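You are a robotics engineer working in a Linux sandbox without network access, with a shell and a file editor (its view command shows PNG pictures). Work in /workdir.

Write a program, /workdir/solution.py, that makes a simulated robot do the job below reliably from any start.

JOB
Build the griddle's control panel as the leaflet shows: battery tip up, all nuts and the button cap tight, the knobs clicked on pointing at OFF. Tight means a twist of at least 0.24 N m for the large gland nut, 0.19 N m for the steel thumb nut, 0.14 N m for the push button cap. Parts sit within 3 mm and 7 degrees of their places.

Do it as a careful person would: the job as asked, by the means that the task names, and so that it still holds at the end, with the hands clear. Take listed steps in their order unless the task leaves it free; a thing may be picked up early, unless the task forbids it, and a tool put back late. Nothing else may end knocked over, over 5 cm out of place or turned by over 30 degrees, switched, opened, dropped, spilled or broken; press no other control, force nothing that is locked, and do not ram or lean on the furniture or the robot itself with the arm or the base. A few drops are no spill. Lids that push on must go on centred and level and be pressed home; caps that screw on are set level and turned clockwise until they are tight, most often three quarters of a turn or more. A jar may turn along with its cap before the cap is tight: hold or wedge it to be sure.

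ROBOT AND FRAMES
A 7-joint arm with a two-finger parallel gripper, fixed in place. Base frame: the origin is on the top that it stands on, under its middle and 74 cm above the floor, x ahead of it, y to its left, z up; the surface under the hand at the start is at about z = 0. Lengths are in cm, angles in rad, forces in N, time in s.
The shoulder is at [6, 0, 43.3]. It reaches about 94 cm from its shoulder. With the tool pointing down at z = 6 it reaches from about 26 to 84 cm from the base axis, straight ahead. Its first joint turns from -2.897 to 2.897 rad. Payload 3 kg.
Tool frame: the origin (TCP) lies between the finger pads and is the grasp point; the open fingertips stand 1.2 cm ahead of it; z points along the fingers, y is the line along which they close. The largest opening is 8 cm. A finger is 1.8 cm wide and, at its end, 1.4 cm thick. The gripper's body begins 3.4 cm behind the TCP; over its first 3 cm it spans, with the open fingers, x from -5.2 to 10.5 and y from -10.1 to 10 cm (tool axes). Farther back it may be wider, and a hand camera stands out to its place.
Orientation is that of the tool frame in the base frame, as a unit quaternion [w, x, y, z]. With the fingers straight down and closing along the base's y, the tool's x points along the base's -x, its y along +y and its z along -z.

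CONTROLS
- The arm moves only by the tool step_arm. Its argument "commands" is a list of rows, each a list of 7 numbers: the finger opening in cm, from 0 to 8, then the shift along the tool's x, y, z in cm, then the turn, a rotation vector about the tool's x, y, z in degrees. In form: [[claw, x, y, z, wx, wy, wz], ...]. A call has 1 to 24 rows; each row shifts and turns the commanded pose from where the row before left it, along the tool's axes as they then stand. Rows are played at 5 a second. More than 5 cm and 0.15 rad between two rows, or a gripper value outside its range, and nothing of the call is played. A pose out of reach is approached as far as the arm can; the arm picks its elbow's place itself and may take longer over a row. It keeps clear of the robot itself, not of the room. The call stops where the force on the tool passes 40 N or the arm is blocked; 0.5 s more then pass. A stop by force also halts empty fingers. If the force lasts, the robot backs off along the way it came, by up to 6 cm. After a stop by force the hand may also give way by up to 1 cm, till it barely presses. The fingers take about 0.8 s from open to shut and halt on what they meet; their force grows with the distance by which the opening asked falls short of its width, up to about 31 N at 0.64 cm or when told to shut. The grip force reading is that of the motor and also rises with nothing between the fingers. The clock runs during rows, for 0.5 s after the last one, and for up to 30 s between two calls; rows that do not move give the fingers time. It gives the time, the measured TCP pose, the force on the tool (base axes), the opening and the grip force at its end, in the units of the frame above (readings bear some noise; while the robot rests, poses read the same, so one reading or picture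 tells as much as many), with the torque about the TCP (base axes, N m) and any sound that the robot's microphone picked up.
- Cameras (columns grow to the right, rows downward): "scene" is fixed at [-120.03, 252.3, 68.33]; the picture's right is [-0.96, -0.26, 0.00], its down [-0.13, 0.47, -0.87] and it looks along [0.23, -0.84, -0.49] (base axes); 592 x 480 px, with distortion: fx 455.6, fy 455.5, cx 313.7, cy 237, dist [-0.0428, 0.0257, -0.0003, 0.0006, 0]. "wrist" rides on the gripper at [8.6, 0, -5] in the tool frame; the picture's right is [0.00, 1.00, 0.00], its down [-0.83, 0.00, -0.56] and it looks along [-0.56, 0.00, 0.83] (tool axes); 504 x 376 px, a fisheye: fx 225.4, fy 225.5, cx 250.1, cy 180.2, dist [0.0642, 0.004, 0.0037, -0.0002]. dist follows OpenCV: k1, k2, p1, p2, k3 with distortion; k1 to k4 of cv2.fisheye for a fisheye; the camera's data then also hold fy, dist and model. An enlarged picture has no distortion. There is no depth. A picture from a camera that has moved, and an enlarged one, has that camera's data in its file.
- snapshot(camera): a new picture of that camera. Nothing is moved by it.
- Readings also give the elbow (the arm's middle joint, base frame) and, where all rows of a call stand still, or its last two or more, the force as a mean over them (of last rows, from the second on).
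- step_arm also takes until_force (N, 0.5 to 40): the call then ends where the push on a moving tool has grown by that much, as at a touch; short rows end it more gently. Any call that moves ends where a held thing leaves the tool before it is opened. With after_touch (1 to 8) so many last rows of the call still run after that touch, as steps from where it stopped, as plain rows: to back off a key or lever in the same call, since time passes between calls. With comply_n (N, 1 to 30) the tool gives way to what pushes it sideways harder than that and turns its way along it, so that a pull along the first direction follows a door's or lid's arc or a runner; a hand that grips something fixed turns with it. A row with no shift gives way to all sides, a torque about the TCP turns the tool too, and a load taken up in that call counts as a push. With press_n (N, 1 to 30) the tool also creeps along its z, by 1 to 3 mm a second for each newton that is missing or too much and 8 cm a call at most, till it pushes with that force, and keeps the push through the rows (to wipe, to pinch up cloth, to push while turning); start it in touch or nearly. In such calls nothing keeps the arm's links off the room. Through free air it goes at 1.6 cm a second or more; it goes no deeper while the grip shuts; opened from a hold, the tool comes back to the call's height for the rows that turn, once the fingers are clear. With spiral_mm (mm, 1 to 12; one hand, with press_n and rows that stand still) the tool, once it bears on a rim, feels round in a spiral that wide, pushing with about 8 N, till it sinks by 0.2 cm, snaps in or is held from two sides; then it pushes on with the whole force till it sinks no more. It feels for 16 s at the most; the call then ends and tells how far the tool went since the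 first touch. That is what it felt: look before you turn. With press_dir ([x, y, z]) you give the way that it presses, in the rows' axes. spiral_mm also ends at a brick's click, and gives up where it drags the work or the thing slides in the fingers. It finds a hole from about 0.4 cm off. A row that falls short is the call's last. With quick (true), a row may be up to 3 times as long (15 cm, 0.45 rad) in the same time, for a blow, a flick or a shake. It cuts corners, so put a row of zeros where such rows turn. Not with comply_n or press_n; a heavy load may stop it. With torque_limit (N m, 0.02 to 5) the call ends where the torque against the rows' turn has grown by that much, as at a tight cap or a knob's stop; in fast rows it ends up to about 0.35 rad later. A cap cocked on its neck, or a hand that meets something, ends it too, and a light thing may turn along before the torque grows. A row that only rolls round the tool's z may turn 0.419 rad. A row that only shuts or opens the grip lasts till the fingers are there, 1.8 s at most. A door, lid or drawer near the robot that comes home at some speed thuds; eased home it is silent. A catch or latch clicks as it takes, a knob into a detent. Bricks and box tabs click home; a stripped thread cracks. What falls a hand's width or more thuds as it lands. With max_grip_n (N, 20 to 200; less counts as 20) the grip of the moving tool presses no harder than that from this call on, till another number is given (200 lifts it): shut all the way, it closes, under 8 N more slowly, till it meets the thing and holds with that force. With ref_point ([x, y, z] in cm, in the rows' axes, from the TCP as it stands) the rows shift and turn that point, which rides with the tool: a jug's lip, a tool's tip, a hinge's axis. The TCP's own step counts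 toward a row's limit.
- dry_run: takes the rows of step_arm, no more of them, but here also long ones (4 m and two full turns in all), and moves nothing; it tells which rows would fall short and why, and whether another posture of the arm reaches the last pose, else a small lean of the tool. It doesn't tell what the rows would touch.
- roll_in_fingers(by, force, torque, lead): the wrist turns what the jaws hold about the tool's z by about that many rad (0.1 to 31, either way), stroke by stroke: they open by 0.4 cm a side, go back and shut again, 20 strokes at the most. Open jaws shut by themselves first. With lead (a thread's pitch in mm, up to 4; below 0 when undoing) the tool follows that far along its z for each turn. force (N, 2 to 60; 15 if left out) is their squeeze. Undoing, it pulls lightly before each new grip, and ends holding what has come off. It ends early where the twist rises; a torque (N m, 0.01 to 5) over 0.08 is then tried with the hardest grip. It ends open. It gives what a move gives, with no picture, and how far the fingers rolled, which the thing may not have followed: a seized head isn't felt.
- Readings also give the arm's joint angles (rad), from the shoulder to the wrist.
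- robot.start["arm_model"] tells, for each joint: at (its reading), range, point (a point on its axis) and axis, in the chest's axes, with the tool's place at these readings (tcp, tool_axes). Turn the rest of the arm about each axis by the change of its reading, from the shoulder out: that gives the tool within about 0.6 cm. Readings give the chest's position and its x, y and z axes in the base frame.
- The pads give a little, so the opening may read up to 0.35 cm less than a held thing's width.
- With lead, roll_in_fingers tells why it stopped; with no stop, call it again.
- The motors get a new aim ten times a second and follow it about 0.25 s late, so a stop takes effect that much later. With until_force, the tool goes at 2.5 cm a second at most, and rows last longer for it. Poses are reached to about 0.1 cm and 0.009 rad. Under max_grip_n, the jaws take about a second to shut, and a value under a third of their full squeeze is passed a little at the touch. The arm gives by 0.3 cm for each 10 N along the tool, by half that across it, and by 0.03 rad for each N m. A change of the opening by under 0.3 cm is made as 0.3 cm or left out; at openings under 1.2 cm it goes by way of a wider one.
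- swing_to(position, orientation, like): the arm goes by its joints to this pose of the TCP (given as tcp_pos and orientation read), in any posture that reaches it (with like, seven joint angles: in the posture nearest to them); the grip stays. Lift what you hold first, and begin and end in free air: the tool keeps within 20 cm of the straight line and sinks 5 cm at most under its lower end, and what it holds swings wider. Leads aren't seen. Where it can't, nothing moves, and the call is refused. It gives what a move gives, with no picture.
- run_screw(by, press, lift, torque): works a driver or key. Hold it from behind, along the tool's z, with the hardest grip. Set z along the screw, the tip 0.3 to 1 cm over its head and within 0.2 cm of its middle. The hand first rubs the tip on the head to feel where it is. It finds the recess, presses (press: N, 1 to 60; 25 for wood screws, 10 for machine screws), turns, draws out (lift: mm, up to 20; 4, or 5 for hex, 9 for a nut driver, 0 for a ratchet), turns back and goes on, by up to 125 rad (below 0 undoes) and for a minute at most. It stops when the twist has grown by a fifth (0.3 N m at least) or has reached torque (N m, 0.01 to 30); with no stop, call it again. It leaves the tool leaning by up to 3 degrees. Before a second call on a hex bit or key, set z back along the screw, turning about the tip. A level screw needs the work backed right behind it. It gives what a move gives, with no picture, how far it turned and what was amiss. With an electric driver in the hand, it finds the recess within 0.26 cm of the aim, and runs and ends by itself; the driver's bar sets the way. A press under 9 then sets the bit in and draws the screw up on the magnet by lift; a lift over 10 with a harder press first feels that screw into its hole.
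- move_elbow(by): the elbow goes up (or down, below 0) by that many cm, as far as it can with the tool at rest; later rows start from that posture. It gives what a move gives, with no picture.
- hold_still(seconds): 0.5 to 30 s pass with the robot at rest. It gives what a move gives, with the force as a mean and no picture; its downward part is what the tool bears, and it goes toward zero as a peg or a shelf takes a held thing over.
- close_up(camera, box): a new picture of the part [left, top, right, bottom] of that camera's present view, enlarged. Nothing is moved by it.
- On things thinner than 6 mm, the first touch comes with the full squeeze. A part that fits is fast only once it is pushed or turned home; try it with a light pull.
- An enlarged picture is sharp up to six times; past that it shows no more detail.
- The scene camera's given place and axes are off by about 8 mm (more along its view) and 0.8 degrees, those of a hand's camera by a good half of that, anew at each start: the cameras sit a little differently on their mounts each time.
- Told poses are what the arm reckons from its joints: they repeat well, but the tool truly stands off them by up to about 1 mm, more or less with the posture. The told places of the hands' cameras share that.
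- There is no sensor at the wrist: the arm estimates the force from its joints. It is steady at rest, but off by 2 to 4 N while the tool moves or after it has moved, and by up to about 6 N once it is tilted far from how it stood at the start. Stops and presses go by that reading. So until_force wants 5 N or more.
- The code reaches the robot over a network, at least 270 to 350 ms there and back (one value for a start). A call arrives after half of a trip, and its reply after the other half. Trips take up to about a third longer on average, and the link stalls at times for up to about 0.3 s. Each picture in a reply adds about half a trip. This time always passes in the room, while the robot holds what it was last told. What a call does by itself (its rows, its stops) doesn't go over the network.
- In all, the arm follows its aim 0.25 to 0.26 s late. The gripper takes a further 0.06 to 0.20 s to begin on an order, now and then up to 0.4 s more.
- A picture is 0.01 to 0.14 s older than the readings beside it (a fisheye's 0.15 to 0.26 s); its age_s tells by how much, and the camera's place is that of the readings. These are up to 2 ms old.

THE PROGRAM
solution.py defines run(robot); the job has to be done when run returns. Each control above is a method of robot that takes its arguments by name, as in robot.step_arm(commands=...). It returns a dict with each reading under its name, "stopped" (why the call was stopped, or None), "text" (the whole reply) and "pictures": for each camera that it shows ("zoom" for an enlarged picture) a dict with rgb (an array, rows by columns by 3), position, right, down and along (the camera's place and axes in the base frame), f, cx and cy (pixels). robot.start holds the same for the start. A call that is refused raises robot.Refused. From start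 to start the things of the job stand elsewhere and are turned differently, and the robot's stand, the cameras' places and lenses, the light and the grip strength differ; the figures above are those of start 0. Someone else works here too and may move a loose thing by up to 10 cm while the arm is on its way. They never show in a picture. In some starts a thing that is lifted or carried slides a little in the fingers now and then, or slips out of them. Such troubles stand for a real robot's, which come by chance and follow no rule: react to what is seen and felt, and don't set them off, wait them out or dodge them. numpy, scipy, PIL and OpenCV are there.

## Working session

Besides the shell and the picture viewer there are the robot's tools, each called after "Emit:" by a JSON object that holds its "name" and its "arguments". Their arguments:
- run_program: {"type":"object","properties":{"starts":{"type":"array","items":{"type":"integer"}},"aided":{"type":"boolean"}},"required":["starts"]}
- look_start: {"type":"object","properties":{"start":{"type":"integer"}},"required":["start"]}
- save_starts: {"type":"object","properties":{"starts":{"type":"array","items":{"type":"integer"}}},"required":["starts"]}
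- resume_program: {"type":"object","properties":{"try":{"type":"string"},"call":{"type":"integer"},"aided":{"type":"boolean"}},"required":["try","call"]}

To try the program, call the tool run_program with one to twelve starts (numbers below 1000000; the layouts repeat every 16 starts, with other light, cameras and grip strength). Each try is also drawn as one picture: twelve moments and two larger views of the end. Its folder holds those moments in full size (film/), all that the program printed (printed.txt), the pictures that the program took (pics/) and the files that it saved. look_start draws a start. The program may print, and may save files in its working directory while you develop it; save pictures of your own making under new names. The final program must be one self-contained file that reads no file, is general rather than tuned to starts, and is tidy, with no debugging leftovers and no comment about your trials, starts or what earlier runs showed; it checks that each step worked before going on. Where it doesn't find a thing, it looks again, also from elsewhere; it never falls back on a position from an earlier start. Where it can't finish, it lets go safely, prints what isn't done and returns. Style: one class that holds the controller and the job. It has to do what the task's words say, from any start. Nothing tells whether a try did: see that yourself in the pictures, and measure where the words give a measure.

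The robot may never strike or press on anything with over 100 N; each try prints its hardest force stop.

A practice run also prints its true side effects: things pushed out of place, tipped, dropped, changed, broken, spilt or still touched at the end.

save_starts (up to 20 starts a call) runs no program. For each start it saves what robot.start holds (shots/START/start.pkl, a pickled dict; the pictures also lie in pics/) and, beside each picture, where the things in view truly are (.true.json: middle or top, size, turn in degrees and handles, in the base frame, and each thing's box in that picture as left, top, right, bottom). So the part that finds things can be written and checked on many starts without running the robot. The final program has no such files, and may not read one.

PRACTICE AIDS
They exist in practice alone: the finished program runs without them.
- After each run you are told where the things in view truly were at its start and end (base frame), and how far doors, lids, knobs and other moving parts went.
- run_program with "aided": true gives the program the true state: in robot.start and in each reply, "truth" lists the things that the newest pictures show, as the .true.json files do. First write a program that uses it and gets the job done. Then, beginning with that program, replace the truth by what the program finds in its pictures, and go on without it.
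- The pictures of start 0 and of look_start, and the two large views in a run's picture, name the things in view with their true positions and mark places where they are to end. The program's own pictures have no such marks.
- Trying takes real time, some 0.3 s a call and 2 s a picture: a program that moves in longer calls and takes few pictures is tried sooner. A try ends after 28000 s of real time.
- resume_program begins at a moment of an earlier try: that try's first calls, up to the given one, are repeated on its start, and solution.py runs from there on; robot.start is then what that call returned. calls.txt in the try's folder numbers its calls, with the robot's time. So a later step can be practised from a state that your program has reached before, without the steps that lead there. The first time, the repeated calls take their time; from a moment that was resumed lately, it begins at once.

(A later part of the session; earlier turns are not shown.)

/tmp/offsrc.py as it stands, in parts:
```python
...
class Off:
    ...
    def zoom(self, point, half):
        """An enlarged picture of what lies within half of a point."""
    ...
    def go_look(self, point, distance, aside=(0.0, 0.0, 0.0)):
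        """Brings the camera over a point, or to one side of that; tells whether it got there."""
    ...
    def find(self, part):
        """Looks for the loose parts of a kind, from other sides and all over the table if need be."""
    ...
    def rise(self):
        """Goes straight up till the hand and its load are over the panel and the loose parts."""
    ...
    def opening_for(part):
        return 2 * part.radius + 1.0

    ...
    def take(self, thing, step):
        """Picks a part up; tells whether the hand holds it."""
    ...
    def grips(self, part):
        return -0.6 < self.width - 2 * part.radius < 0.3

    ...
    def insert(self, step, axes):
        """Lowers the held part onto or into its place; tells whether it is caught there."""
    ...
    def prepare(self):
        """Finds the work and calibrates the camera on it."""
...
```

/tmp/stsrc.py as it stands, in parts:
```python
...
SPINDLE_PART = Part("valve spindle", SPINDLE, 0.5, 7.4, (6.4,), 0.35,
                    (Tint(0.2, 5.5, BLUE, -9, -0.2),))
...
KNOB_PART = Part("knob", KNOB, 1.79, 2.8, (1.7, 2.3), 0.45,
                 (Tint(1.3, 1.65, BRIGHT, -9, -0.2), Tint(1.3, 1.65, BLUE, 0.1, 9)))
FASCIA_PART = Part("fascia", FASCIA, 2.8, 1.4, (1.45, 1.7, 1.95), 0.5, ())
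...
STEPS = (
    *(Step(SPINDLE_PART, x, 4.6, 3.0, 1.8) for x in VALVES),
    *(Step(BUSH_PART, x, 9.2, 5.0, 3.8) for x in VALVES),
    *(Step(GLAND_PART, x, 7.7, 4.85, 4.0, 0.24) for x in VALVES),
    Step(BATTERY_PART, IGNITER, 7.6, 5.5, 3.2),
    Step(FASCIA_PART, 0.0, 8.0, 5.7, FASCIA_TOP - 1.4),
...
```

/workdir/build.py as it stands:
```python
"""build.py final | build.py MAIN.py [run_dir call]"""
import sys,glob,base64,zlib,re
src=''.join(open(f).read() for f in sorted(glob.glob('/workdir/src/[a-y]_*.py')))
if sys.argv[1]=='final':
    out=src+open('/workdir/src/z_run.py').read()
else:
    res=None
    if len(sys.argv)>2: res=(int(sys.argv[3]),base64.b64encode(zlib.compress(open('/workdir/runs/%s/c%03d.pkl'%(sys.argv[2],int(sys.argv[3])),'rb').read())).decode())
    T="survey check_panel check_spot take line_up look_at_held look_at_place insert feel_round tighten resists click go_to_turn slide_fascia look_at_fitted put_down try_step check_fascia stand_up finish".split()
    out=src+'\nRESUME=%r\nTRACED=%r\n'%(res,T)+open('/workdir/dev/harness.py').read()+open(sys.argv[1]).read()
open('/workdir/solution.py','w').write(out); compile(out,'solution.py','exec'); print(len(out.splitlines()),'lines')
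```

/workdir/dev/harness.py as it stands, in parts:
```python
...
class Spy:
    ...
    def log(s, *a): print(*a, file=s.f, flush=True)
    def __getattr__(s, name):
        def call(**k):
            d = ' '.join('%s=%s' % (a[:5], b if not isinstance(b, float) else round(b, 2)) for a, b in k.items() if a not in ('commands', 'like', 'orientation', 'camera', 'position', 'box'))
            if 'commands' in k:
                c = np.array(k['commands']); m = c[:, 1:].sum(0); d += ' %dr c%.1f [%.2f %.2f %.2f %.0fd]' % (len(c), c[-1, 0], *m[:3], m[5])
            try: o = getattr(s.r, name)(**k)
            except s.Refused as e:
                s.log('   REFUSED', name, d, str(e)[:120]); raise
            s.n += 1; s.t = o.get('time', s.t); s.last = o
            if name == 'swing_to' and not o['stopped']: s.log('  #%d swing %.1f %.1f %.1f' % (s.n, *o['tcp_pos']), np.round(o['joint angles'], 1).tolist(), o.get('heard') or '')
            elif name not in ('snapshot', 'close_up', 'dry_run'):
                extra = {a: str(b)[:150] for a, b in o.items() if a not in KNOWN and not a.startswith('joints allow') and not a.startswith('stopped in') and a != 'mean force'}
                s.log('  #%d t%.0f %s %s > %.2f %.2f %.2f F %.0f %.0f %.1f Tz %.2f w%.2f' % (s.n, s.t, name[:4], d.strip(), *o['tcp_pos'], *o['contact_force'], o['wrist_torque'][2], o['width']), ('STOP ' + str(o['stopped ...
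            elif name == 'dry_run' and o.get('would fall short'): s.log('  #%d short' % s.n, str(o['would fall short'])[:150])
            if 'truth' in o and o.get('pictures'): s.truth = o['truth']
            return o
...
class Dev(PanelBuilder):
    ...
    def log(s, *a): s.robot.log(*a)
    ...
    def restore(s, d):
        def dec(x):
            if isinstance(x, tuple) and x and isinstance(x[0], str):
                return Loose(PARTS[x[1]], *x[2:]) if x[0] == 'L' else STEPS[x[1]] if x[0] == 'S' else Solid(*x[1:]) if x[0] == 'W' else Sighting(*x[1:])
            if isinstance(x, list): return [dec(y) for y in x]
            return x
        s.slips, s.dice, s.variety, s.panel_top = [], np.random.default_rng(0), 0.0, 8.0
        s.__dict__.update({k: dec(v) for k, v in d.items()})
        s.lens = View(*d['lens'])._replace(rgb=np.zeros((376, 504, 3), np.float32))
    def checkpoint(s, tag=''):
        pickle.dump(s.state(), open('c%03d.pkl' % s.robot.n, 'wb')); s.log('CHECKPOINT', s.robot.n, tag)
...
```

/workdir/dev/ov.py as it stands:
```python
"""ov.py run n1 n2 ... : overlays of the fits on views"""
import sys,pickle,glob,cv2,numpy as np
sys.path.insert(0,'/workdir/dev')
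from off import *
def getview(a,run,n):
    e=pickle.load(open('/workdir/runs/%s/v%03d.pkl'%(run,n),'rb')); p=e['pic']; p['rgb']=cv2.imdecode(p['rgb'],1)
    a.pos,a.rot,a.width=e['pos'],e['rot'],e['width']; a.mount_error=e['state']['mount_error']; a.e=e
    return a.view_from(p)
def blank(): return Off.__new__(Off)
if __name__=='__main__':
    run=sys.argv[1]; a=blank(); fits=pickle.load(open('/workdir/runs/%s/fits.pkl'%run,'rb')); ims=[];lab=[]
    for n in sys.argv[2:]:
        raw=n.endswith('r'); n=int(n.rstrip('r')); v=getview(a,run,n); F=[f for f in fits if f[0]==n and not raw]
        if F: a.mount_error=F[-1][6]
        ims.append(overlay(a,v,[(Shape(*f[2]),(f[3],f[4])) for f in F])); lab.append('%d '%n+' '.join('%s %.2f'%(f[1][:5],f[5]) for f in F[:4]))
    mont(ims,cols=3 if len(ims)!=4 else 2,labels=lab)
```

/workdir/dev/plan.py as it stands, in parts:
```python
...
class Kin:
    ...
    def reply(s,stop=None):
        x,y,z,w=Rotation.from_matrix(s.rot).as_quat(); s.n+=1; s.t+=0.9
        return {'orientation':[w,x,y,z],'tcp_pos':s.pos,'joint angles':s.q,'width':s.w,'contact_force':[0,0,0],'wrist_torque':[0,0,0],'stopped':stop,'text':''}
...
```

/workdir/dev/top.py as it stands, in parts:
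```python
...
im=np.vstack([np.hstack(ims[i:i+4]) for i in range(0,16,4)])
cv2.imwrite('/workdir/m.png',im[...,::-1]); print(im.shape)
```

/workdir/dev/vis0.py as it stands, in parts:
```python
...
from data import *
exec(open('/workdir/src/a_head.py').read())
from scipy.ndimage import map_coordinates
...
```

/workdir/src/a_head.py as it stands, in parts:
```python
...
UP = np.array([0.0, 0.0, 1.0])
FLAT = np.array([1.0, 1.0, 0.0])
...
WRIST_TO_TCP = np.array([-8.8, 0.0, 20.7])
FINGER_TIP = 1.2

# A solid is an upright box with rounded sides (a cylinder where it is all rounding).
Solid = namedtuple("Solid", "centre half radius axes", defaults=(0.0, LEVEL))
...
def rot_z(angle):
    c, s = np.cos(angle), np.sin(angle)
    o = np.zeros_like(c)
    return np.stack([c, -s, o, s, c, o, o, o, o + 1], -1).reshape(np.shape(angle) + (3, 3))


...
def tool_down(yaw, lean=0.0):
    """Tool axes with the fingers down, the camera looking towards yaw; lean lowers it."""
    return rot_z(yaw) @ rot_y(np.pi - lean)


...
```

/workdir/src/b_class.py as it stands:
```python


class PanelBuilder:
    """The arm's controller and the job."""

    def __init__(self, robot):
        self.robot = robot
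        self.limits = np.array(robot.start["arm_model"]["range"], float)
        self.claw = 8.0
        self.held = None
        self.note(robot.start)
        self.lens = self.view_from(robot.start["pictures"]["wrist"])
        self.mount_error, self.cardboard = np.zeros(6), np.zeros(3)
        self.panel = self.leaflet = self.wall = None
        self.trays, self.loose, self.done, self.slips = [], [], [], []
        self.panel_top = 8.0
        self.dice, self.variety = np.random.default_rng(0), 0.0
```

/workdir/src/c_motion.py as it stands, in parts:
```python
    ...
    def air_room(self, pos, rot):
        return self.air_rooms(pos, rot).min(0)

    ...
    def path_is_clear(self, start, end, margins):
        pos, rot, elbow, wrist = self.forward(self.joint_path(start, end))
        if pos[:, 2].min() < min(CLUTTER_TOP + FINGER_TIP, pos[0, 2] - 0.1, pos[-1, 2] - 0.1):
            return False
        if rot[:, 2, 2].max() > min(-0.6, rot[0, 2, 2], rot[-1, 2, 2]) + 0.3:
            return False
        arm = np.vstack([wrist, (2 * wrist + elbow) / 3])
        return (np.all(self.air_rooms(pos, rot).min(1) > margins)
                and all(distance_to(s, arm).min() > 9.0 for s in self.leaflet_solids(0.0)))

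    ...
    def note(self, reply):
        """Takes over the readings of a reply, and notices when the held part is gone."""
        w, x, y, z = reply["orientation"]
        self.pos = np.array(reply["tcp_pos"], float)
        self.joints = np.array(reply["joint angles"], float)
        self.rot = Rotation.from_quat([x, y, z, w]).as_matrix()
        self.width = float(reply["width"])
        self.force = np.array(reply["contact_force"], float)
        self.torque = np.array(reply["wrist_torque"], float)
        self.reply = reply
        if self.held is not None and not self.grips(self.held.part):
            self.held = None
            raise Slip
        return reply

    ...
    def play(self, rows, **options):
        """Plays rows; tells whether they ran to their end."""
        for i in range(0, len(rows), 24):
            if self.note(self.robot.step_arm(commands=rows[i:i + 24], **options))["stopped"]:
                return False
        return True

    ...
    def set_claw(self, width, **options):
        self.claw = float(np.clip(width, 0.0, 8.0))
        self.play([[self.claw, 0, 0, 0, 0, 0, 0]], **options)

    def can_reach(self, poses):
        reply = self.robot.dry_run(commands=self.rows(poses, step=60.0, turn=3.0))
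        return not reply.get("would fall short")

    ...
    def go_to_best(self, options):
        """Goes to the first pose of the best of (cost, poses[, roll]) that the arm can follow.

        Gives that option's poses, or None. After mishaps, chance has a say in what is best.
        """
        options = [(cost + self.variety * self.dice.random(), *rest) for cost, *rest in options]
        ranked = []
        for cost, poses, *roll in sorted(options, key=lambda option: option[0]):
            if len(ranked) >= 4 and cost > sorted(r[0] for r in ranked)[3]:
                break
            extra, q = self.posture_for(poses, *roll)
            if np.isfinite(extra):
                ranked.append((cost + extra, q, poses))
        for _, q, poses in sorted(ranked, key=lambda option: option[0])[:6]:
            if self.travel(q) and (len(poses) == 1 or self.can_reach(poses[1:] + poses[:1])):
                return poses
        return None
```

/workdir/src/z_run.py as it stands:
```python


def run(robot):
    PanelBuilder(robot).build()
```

```bash
cd /workdir; sed -n 590,689p runs/020_start8/log.txt | grep -v "stock\|spot\|locate TRAY\|^> look\|^< look\|LEAFLET\|^< try\|swing" | sed -e 's/press=\[[^]]*\]//' -e 's/: the force on.*//' | cut -c1-150
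```

```text
CHECKPOINT 352 before fascia
> try_step ('fascia', 0.0) 
> check_panel
     locate station v355 s0.68 25.21 14.49 -0.00 d 0.04 0.09 -0.00 yaw -93.7 tilt 0.0
< check_panel True cpu 0.8 
> check_fascia
     hunt FASCIA v357 s0.85 38.40 13.66 -0.00 d 0.64 0.26 -0.00 yaw -96.0 tilt 0.0
     fit FASCIA v357 s0.85 38.40 13.67 -0.00 d -0.00 0.00 -0.00 yaw -96.0 tilt 0.0
< check_fascia None cpu 1.1 
> take ('fascia', array([38.4 , 13.67, -0.  ])) ('fascia', 0.0)
> slide_fascia ('fascia', array([38.4 , 13.67, -0.  ]))
  #361 t674 step until=7.0 14r c8.0 [-0.02 0.02 6.70 0d] > 39.85 14.47 4.77 F 0 -1 1.7 Tz 0.22 w7.99  
  #362 t679 step until=6.0 24r c8.0 [-0.68 0.03 2.26 0d] > 39.88 14.53 2.85 F 0 1 4.2 Tz 0.21 w7.99 STOP in row 23
  #363 t683 step press=8.0 15r c8.0 [2.86 -3.01 0.87 0d] > 36.57 11.82 2.85 F 1 1 7.8 Tz 0.31 w7.99  
  #364 t684 step 1r c8.0 [0.58 0.00 -1.91 0d] > 36.45 11.82 4.67 F 0 -1 0.1 Tz 0.02 w7.99  
  #365 t686 step 3r c8.0 [1.90 0.00 -6.21 0d] > 36.54 11.83 11.19 F 1 -0 -0.6 Tz 0.11 w7.99  
< slide_fascia None cpu 3.0 
< take False cpu 3.1 
> try_step ('fascia', 0.0) 
> check_panel
     locate station v367 s0.67 25.20 14.48 -0.00 d -0.01 -0.01 -0.00 yaw -93.7 tilt 0.0
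< check_panel True cpu 0.9 
> check_fascia
     hunt FASCIA v369 s0.89 37.78 13.38 -0.00 d -0.62 -0.28 0.00 yaw -96.1 tilt 0.0
     fit FASCIA v369 s0.89 37.78 13.38 -0.00 d 0.00 -0.00 -0.00 yaw -96.1 tilt 0.0
< check_fascia None cpu 1.0 
> take ('fascia', array([37.78, 13.38, -0.  ])) ('fascia', 0.0)
> slide_fascia ('fascia', array([37.78, 13.38, -0.  ]))
  #373 t702 step until=7.0 14r c8.0 [0.07 -0.02 6.65 -0d] > 38.66 14.38 4.60 F -0 1 1.5 Tz 0.00 w7.99  
  #374 t708 step until=6.0 24r c8.0 [-0.06 0.03 2.31 0d] > 38.71 14.47 2.64 F 1 -1 2.3 Tz -0.03 w7.99 STOP in row 21
  #375 t710 step press=8.0 9r c8.0 [1.52 -1.99 0.00 0d] > 37.07 12.59 2.67 F 2 2 8.9 Tz 0.18 w7.97  
  #376 t711 step 1r c8.0 [-0.00 0.00 -2.00 0d] > 36.91 12.53 4.38 F 1 0 0.5 Tz 0.10 w7.99  
  #377 t712 step 3r c8.0 [-0.00 -0.01 -6.50 0d] > 36.99 12.55 10.97 F 2 1 0.4 Tz 0.11 w7.99  
< slide_fascia None cpu 3.1 
< take False cpu 3.2 
> try_step ('fascia', 0.0) 
> check_panel
     locate station v379 s0.69 25.20 14.51 -0.00 d -0.01 0.02 -0.00 yaw -93.7 tilt 0.0
< check_panel True cpu 0.9 
> check_fascia
     hunt FASCIA v381 s0.89 37.64 13.22 -0.00 d -0.13 -0.16 0.00 yaw -95.9 tilt 0.0
     fit FASCIA v381 s0.89 37.64 13.22 -0.00 d -0.00 -0.00 -0.00 yaw -95.9 tilt 0.0
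< check_fascia None cpu 1.1 
> take ('fascia', array([37.64, 13.22, -0.  ])) ('fascia', 0.0)
     locate FASCIA v387 s0.91 37.59 13.13 -0.00 d -0.05 -0.09 -0.00 yaw -95.9 tilt 0.0
  #388 t731 step until=7.0 16r c6.6 [-0.15 -0.10 7.58 0d] > 37.14 10.13 3.67 F 0 1 2.0 Tz 0.12 w6.59  
  #389 t733 step until=7.0 6r c6.6 [0.03 0.13 1.72 0d] > 37.18 10.17 1.92 F -0 -0 2.9 Tz -0.05 w6.59  
  #390 t735 step 1r c0.0 [0.00 0.00 0.00 0d] > 37.21 10.16 1.94 F -0 -1 2.8 Tz 0.01 w5.58  
  #391 t737 step 6r c0.0 [0.00 0.07 -9.71 0d] > 37.38 10.14 11.67 F -0 -0 -2.6 Tz -0.06 w5.58  
< take True cpu 0.5 ('held', array([2.99, 0.08, 1.95]), array([ 0., -0., -1.]))
> line_up ('fascia', 0.0)
     locate FASCIA v399 s0.41 33.55 14.02 13.22 d -0.10 0.08 -0.08 yaw -93.9 tilt 0.7
     fit FASCIA v399 s0.77 33.55 14.00 13.23 d 0.01 -0.01 0.01 yaw -93.8 tilt 0.8
     locate station v401 s0.62 25.70 22.16 0.00 d -0.00 -0.13 -0.00 yaw -0.0 tilt 0.0
< line_up  cpu 1.1 ('held', array([ 3.04, -0.02,  2.03]), array([ 0.02, -0.  , -1.  ]))
> insert ('fascia', 0.0) 
  #402 t751 step 3r c0.0 [-0.17 -8.37 0.07 -0d] > 25.05 11.31 15.19 F 1 -1 -1.5 Tz 0.14 w5.58  
  #403 t752 step 2r c0.0 [-0.08 -0.03 4.71 0d] > 24.99 11.38 10.44 F 0 -1 -2.0 Tz 0.15 w5.58  
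  #404 t753 step 1r c0.0 [-0.07 0.04 -0.04 -0d] > 25.03 11.27 10.47 F -0 -1 -1.5 Tz 0.02 w5.58  
  #405 t756 step until=7.0 15r c0.0 [-0.05 -0.00 3.51 0d] > 25.09 11.20 8.87 F 1 -1 0.9 Tz -0.05 w5.58 STOP in row 9
> feel_round
  #406 t776 step press=8.0 spira=3.0  4r c0.0 [0.00 0.00 0.00 0d] > 24.97 11.36 6.95 F 3 -1 5.2 Tz -0.72 w5.60  {'the tool went since the first touch'
< feel_round None cpu 0.0 ('held', array([ 3.04, -0.02,  2.03]), array([ 0.02, -0.  , -1.  ]))
< insert True cpu 0.0 ('held', array([ 3.04, -0.02,  2.03]), array([ 0.02, -0.  , -1.  ]))
  #407 t778 step 1r c6.6 [0.00 0.00 0.00 0d] > 24.96 11.36 6.95 F -0 0 1.2 Tz 0.10 w6.59  
  #408 t779 step 2r c6.6 [0.12 -0.01 -5.00 0d] > 24.90 11.36 11.77 F 1 1 -0.2 Tz 0.07 w6.59  
> finish ('fascia', 0.0)
     locate FASCIA v409 s0.77 25.09 14.30 5.19 d -0.10 -0.08 -0.09 yaw -93.1 tilt 0.5
< finish True cpu 0.2 
CHECKPOINT 409 before thumb nut
```

```bash
cd /workdir; cp -r src /tmp/src_020; python - <<'E'
import re
p='src/c_motion.py'; s=open(p).read()
s=s.replace("self.can_reach(poses[1:] + poses[:1])","self.can_reach(poses[1:] + [(poses[0][0], poses[-1][1])])")
s=s.replace("""        if self.held is not None and not self.grips(self.held.part):
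            self.held = None""","""        self.snapped |= "snap" in str(reply.get("heard"))
        if self.held is not None and self.width < SHUT:
            self.held = None""")
s=s.replace("if rot[:, 2, 2].max() > min(-0.6, rot[0, 2, 2], rot[-1, 2, 2]) + 0.3:","if rot[:, 2, 2].max() > max(-0.9, rot[0, 2, 2], rot[-1, 2, 2]) + 0.2:")
open(p,'w').write(s)
p='src/a_head.py'; s=open(p).read()
s=s.replace("FINGER_TIP = 1.2\n","FINGER_TIP = 1.2\nSHUT = 0.4\n")
open(p,'w').write(s)
p='src/b_class.py'; s=open(p).read()
s=s.replace("        self.held = None\n","        self.held, self.snapped = None, False\n")
open(p,'w').write(s)
p='dev/harness.py'; s=open(p).read()
s=s.replace("s.slips, s.dice, s.variety, s.panel_top = [], np.random.default_rng(0), 0.0, 8.0","s.slips, s.dice, s.variety, s.panel_top, s.snapped = [], np.random.default_rng(0), 0.0, 8.0, False")
s=s.replace("and a != 'mean force'","and a not in ('mean force', 'stops so far')")
s=s.replace("str(o['stopped'])[8:90]","str(o['stopped'])[8:60]").replace("round(b, 2)) for a, b in k.items() if a not in ('commands',","round(b, 2)) for a, b in k.items() if a not in ('commands', 'press_dir',")
open(p,'w').write(s)
E
cat > dev/drop.py <<'E'

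def main(a):
    import json
    rng = np.random.default_rng(int(abs(a.pos[0] * 1000 + a.robot.start['joint angles'][0] * 1e5)))
    a.prepare()
    for part in (SPINDLE_PART, KNOB_PART): a.find(part)
    things = sorted([t for t in a.loose if t.part is not FASCIA_PART], key=lambda t: -t.part.height)
    notes = []
    for k, thing in enumerate(things):
        part = thing.part
        step = [s for s in STEPS if s.part is part][0]._replace(x=0.0)
        try:
            if not a.take(thing, step): continue
            side = np.sign((thing.pos - a.panel.pos) @ a.panel.rot[:, 0])
            for _ in range(20):
                kind = rng.choice(3, p=[0.35, 0.35, 0.3])
                xy = ((rng.uniform(-14, 14), rng.uniform(-1, 1)), (side * rng.uniform(5, 20), rng.uniform(3, 12)), (rng.uniform(-45, -20), rng.uniform(-22, -12)))[kind]
                pos = a.panel.pos + a.panel.rot @ (*xy, 0) + (10.5 + a.held.pos[2] + rng.uniform(0, 2)) * UP
                v = rot_z(rng.uniform(0, 6.28)) @ (rng.uniform(0, 4), 0, 0) * (kind > 0)
                opts = [(0.0, [(pos - 2 * v, tool_down(y, l)), (pos + v, tool_down(y, l))]) for y in np.arange(8) * 0.785 for l in [rng.uniform(-0.25, 0.25)]]
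                opts = [o for o in opts if min(a.air_room(*p) for p in o[1]) > 0.3]
                if opts and a.go_to_best(opts): break
            else: continue
            d = [float(x) for x in v @ a.rot]; a.held = None; a.claw = a.opening_for(part)
            a.play([[0.0, *d, 0, 0, 0], [a.claw, *d, 0, 0, 0], [a.claw, *d, 0, 0, 0], [a.claw, 0, 0, 0, 0, 0, 0]])
        except Slip:
            pos = a.pos
        a.claw = 6.0; a.set_claw(6.0); a.rise()
        a.checkpoint('dropped ' + part.name)
        old = {}
        if not a.go_look(pos * FLAT, 36.0): continue
        a.zoom(pos * FLAT, 19.0); n = a.robot.n
        notes.append((part.name, pos, n)); a.log('DROPPED', part.name, pos, n)
    pickle.dump(notes, open('drops.pkl', 'wb'))
    a.checkpoint('all dropped')
    seen = []
    for x, y in ((0, 8), (-25, 8), (25, 8), (-32, -17), (0, -8)):
        p = a.panel.pos + a.panel.rot @ (x, y, 0)
        if a.go_look(p, 36.0):
            a.zoom(p, 19.0); a.log('WIDE', a.robot.n)
            for t in list(a.robot.truth):
                m = np.array(t['middle'] if 'middle' in t else t['top'])
                if any(w in t['name'] for w in ('spindle', 'bush', 'nut', 'battery', 'cap', 'bezel', 'knob')) and 'tray' not in t['name'] and all(np.linalg.norm(m - q) > 0.5 for q in seen):
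                    seen.append(m); a.zoom(m, 4.5); a.log('ZOOM', a.robot.n, t)
    for m in seen:
        if a.go_look(m, 17.0):
            a.zoom(m, 4.5); a.log('CLOSE', a.robot.n, m)
E
python build.py dev/drop.py; python - <<'E'
import json,glob
f=sorted(glob.glob('/workdir/shots/*/pics/*wrist*.true.json')+glob.glob('/workdir/shots/*/*wrist*.true.json'))[0]
print(open(f).read()[:700])
E
```

```text
1738 lines
{"time_s": 0.0, "things": [{"name": "gas manifold", "centre": [24.1, 14.9, 4.0], "size": [31.6, 11.5, 8.0], "yaw": -96.0, "tilt": 0, "foot_top_z": [0.0, 8.0], "box": [5, -100, 279, 41]}, {"name": "black fascia panel", "centre": [37.7, 14.5, 0.7], "size": [30.4, 5.6, 1.4], "yaw": -85.0, "tilt": 0, "foot_top_z": [0.0, 1.4], "box": [65, 0, 261, 76]}, {"name": "brass valve spindle", "centre": [38.0, 51.0, 4.1], "size": [1.6, 1.6, 7.4], "yaw": -90.0, "tilt": 0, "foot_top_z": [0.4, 7.8], "box": [389, 39, 424, 58]}, {"name": "white seal bush", "centre": [21.6, 53.7, 1.2], "size": [1.6, 1.5, 1.6], "yaw": -47.0, "tilt": 0, "foot_top_z": [0.4, 2.0], "box": [406, -64, 434, -39]}, {"name": "chrome bezel
```

```bash
cd /workdir; sed -i "s/np.array(t\['middle'\] if 'middle' in t else t\['top'\])/np.array(t['centre'])/" dev/drop.py; python build.py dev/drop.py
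```

```text
1738 lines
```

Emit:
{"name": "run_program", "arguments": {"starts": [5,6,12,2], "aided": true}}

```text
start 5: the program ran to its end; ended at 520 s after 281 calls; force stops 0; side effects: none; picture: runs/021_start5/film.png
truly, at the start (base frame, cm): gas manifold middle [32.4, -2.3, 4.0], turned -137.0 degrees; black fascia panel middle [43.3, -12.5, 0.7], turned -132.0 degrees; brass valve spindle middle [67.1, 12.2, 4.1], turned -135.0 degrees; white seal bush middle [58.8, 24.5, 1.2], turned 147.0 degrees; chrome bezel middle [21.2, -23.3, 1.2], turned -112.0 degrees; brass valve spindle middle [58.6, 3.7, 4.1], turned -135.0 degrees; white seal bush middle [54.2, 20.0, 1.2], turned 96.0 degrees; red igniter battery middle [62.3, 2.6, 2.9], turned 40.0 degrees; large gland nut middle [59.7, 17.6, 1.3], turned 63.0 degrees; burner knob middle [22.8, -30.5, 1.8], turned -135.0 degrees; large gland nut middle [48.5, 13.8, 1.3], turned -82.0 degrees; control panel leaflet middle [52.7, -26.3, 13.3], turned -136.0 degrees; valve part tray middle [56.9, 14.0, 0.8], turned -135.0 degrees
truly, at the end (base frame, cm): gas manifold middle [32.4, -2.3, 4.0], turned -137.0 degrees; black fascia panel middle [43.3, -12.5, 0.7], turned -132.0 degrees; brass valve spindle middle [42.0, -2.5, 0.7], turned -48.0 degrees; white seal bush middle [43.3, -4.4, 2.6], turned -167.0 degrees; chrome bezel middle [22.2, -6.0, 2.0], turned -174.0 degrees; white seal bush middle [13.8, -7.1, 0.8], turned -131.0 degrees; large gland nut middle [43.0, -5.2, 0.9], turned 27.0 degrees; steel thumb nut middle [16.4, -13.2, 1.0], turned 135.0 degrees; burner knob middle [18.6, -34.6, 1.8], turned -138.0 degrees; large gland nut middle [50.4, 42.3, 1.6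], turned 14.0 degrees; burner knob middle [33.8, -11.0, 2.0], turned 155.0 degrees; push button cap middle [30.9, -15.7, 1.2], turned -103.0 degrees; control panel leaflet middle [52.7, -26.3, 13.3], turned -136.0 degrees; knob tray middle [13.8, -27.9, 0.7], turned -135.0 degrees; valve part tray middle [56.9, 14.0, 0.8], turned -135.0 degrees; sausage roller frame middle [26.8, -2.1, -25.3], turned -135.0 degrees
 | calls 280 time 519 cpu 51

start 6: the program ran to its end; ended at 500 s after 281 calls; force stops 0; side effects: none; picture: runs/021_start6/film.png
truly, at the start (base frame, cm): gas manifold middle [40.5, -23.7, 4.0], turned 179.0 degrees; black fascia panel middle [40.1, -39.2, 0.7], turned 174.0 degrees; brass valve spindle middle [76.0, -38.0, 4.1], turned -180.0 degrees; white seal bush middle [78.7, -15.1, 0.8], turned -17.0 degrees; chrome bezel middle [16.2, -25.4, 1.2], turned -17.0 degrees; brass valve spindle middle [64.0, -38.0, 4.1], turned -180.0 degrees; white seal bush middle [58.0, -37.3, 0.8], turned 2.0 degrees; red igniter battery middle [70.9, -41.3, 2.9], turned -2.0 degrees; large gland nut middle [77.5, -32.1, 1.3], turned -15.0 degrees; steel thumb nut middle [17.4, -20.2, 1.2], turned 174.0 degrees; large gland nut middle [65.9, -27.2, 1.3], turned 39.0 degrees; camp grill firebox middle [40.8, -20.5, -11.4], turned 180.0 degrees; valve part tray middle [70.0, -29.5, 0.8], turned -180.0 degrees; knob tray middle [10.1, -28.3, 0.7], turned 174.0 degrees; control panel leaflet middle [36.6, -55.7, 13.3], turned -179.0 degrees
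truly, at the end (base frame, cm): gas manifold middle [40.5, -23.7, 4.0], turned 179.0 degrees; black fascia panel middle [40.1, -39.2, 0.7], turned 174.0 degrees; brass valve spindle middle [49.6, -20.7, 1.9], turned -155.0 degrees; white seal bush middle [37.4, -23.4, 3.7], turned -1.0 degrees; chrome bezel middle [29.9, -21.5, 2.0], turned 43.0 degrees; brass valve spindle middle [31.4, -25.8, 2.7], turned 31.0 degrees; white seal bush middle [36.4, -24.3, 2.3], turned -22.0 degrees; chrome bezel middle [22.4, -30.5, 1.5], turned -32.0 degrees; red igniter battery middle [50.6, -28.2, 3.7], turned 12.0 degrees; large gland nut middle [36.4, -24.0, 2.1], turned -178.0 degrees; burner knob middle [35.6, -19.9, 2.6], turned -79.0 degrees; large gland nut middle [54.5, -23.5, 6.8], turned -8.0 degrees; steel thumb nut middle [91.1, -17.7, 0.8], turned 57.0 degrees; burner knob middle [9.5, -27.8, 1.8], turned 153.0 degrees; push button cap middle [34.9, -32.9, 1.2], turned 39.0 degrees; control panel leaflet middle [36.6, -55.7, 13.3], turned -179.0 degrees
 | calls 278 time 500 cpu 51

start 12: the program ran to its end; ended at 492 s after 253 calls; force stops 0; side effects: none; picture: runs/021_start12/film.png
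truly, at the start (base frame, cm): gas manifold middle [31.2, -2.3, 4.0], turned -134.0 degrees; black fascia panel middle [43.4, -14.2, 0.7], turned -135.0 degrees; brass valve spindle middle [66.7, 12.9, 4.1], turned -135.0 degrees; white seal bush middle [67.4, 16.6, 1.2], turned 154.0 degrees; chrome bezel middle [15.8, -22.8, 1.2], turned -133.0 degrees; brass valve spindle middle [58.2, 4.3, 4.1], turned -135.0 degrees; white seal bush middle [54.9, 8.2, 1.2], turned 177.0 degrees; red igniter battery middle [60.1, 16.6, 2.9], turned -100.0 degrees; large gland nut middle [57.8, 22.3, 1.3], turned -16.0 degrees; burner knob middle [23.7, -25.0, 1.8], turned 160.0 degrees; large gland nut middle [47.5, 17.0, 1.3], turned -135.0 degrees; burner knob middle [16.1, -35.3, 1.8], turned -133.0 degrees; control panel leaflet middle [53.8, -25.5, 13.3], turned -137.0 degrees; valve part tray middle [56.4, 14.6, 0.8], turned -135.0 degrees; knob tray middle [13.1, -26.4, 0.7], turned -133.0 degrees; camp grill firebox middle [29.2, 0.2, -11.4], turned -135.0 degrees
truly, at the end (base frame, cm): 
 | calls 248 time 491 cpu 50

start 2: the program ran to its end; ended at 539 s after 304 calls; force stops 0; side effects: none; picture: runs/021_start2/film.png
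truly, at the start (base frame, cm): gas manifold middle [37.7, 4.9, 4.0], turned -154.0 degrees; black fascia panel middle [50.6, -5.5, 0.7], turned -132.0 degrees; brass valve spindle middle [73.5, 19.8, 4.1], turned -135.0 degrees; white seal bush middle [67.0, 31.7, 1.2], turned -82.0 degrees; chrome bezel middle [22.5, -17.3, 1.2], turned 32.0 degrees; brass valve spindle middle [65.0, 11.3, 4.1], turned -135.0 degrees; white seal bush middle [52.5, 24.0, 1.2], turned -19.0 degrees; red igniter battery middle [70.0, 8.2, 2.5], turned 44.0 degrees; large gland nut middle [59.5, 33.3, 1.3], turned -16.0 degrees; steel thumb nut middle [19.6, -10.0, 1.2], turned -134.0 degrees; burner knob middle [28.5, -23.2, 1.8], turned 44.0 degrees; large gland nut middle [54.7, 19.8, 1.3], turned -55.0 degrees; push button cap middle [11.7, -22.7, 1.6], turned 49.0 degrees; valve part tray middle [63.3, 21.6, 0.8], turned -135.0 degrees
truly, at the end (base frame, cm): gas manifold middle [37.7, 4.9, 4.0], turned -154.0 degrees; black fascia panel middle [50.6, -5.5, 0.7], turned -133.0 degrees; brass valve spindle middle [53.7, 38.4, 0.7], turned -72.0 degrees; white seal bush middle [51.8, 3.6, 0.8], turned 39.0 degrees; red igniter battery middle [70.2, 8.2, 1.7], turned 38.0 degrees; large gland nut middle [59.3, 33.0, 1.3], turned -12.0 degrees; burner knob middle [41.4, 7.1, 2.6], turned -11.0 degrees; large gland nut middle [47.6, 13.2, 2.1], turned 10.0 degrees; steel thumb nut middle [59.1, 38.1, 1.0], turned 72.0 degrees; burner knob middle [48.0, 28.7, 1.4], turned 9.0 degrees; push button cap middle [66.8, 39.0, 1.2], turned -143.0 degrees; valve part tray middle [63.2, 21.7, 0.8], turned -135.0 degrees; small cooking plate middle [59.5, 28.9, -13.6], turned -135.0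 degrees; camp grill plate tray middle [58.7, 29.7, -14.4], turned -135.0 degrees; camp grill knob middle [56.2, 46.3, -13.7], turned -135.0 degrees; notched side rail middle [64.2, 35.2, -25.6], turned -45.0 degrees
SLIP 75 [70.01  8.34 14.13]
SLIP 133 [59.48 33.39  9.84]
 | calls 300 time 538 cpu 54
```

```bash
cd /workdir; cat > /tmp/dz.py <<'E'
import sys,re
sys.path.insert(0,'/workdir/dev')
from ov import *
ims=[];lab=[]
for s in sys.argv[1:]:
    run='021_start'+s; a=blank()
    for l in open('/workdir/runs/%s/log.txt'%run):
        if l.startswith('ZOOM'):
            n=int(l.split()[1]); t=eval(l[l.index('{'):]); v=getview(a,run,n)
            im=np.clip((v.rgb/255)**0.7*255,0,255).astype(np.uint8); im=cv2.resize(im,(186,186),interpolation=cv2.INTER_AREA).copy()
            cv2.putText(im,'%s:%d %s t%s z%s'%(s,n,t['name'].split()[-1][:4],t['tilt'],t['centre'][2]),(2,12),0,0.42,(255,0,0),1)
            ims.append(im)
while len(ims)%8: ims.append(ims[0]*0)
cv2.imwrite('/workdir/m.png',np.vstack([np.hstack(ims[i:i+8]) for i in range(0,len(ims),8)])[...,::-1]); print(len(ims))
E
python /tmp/dz.py 5 6 12 2
```

```text
48
```

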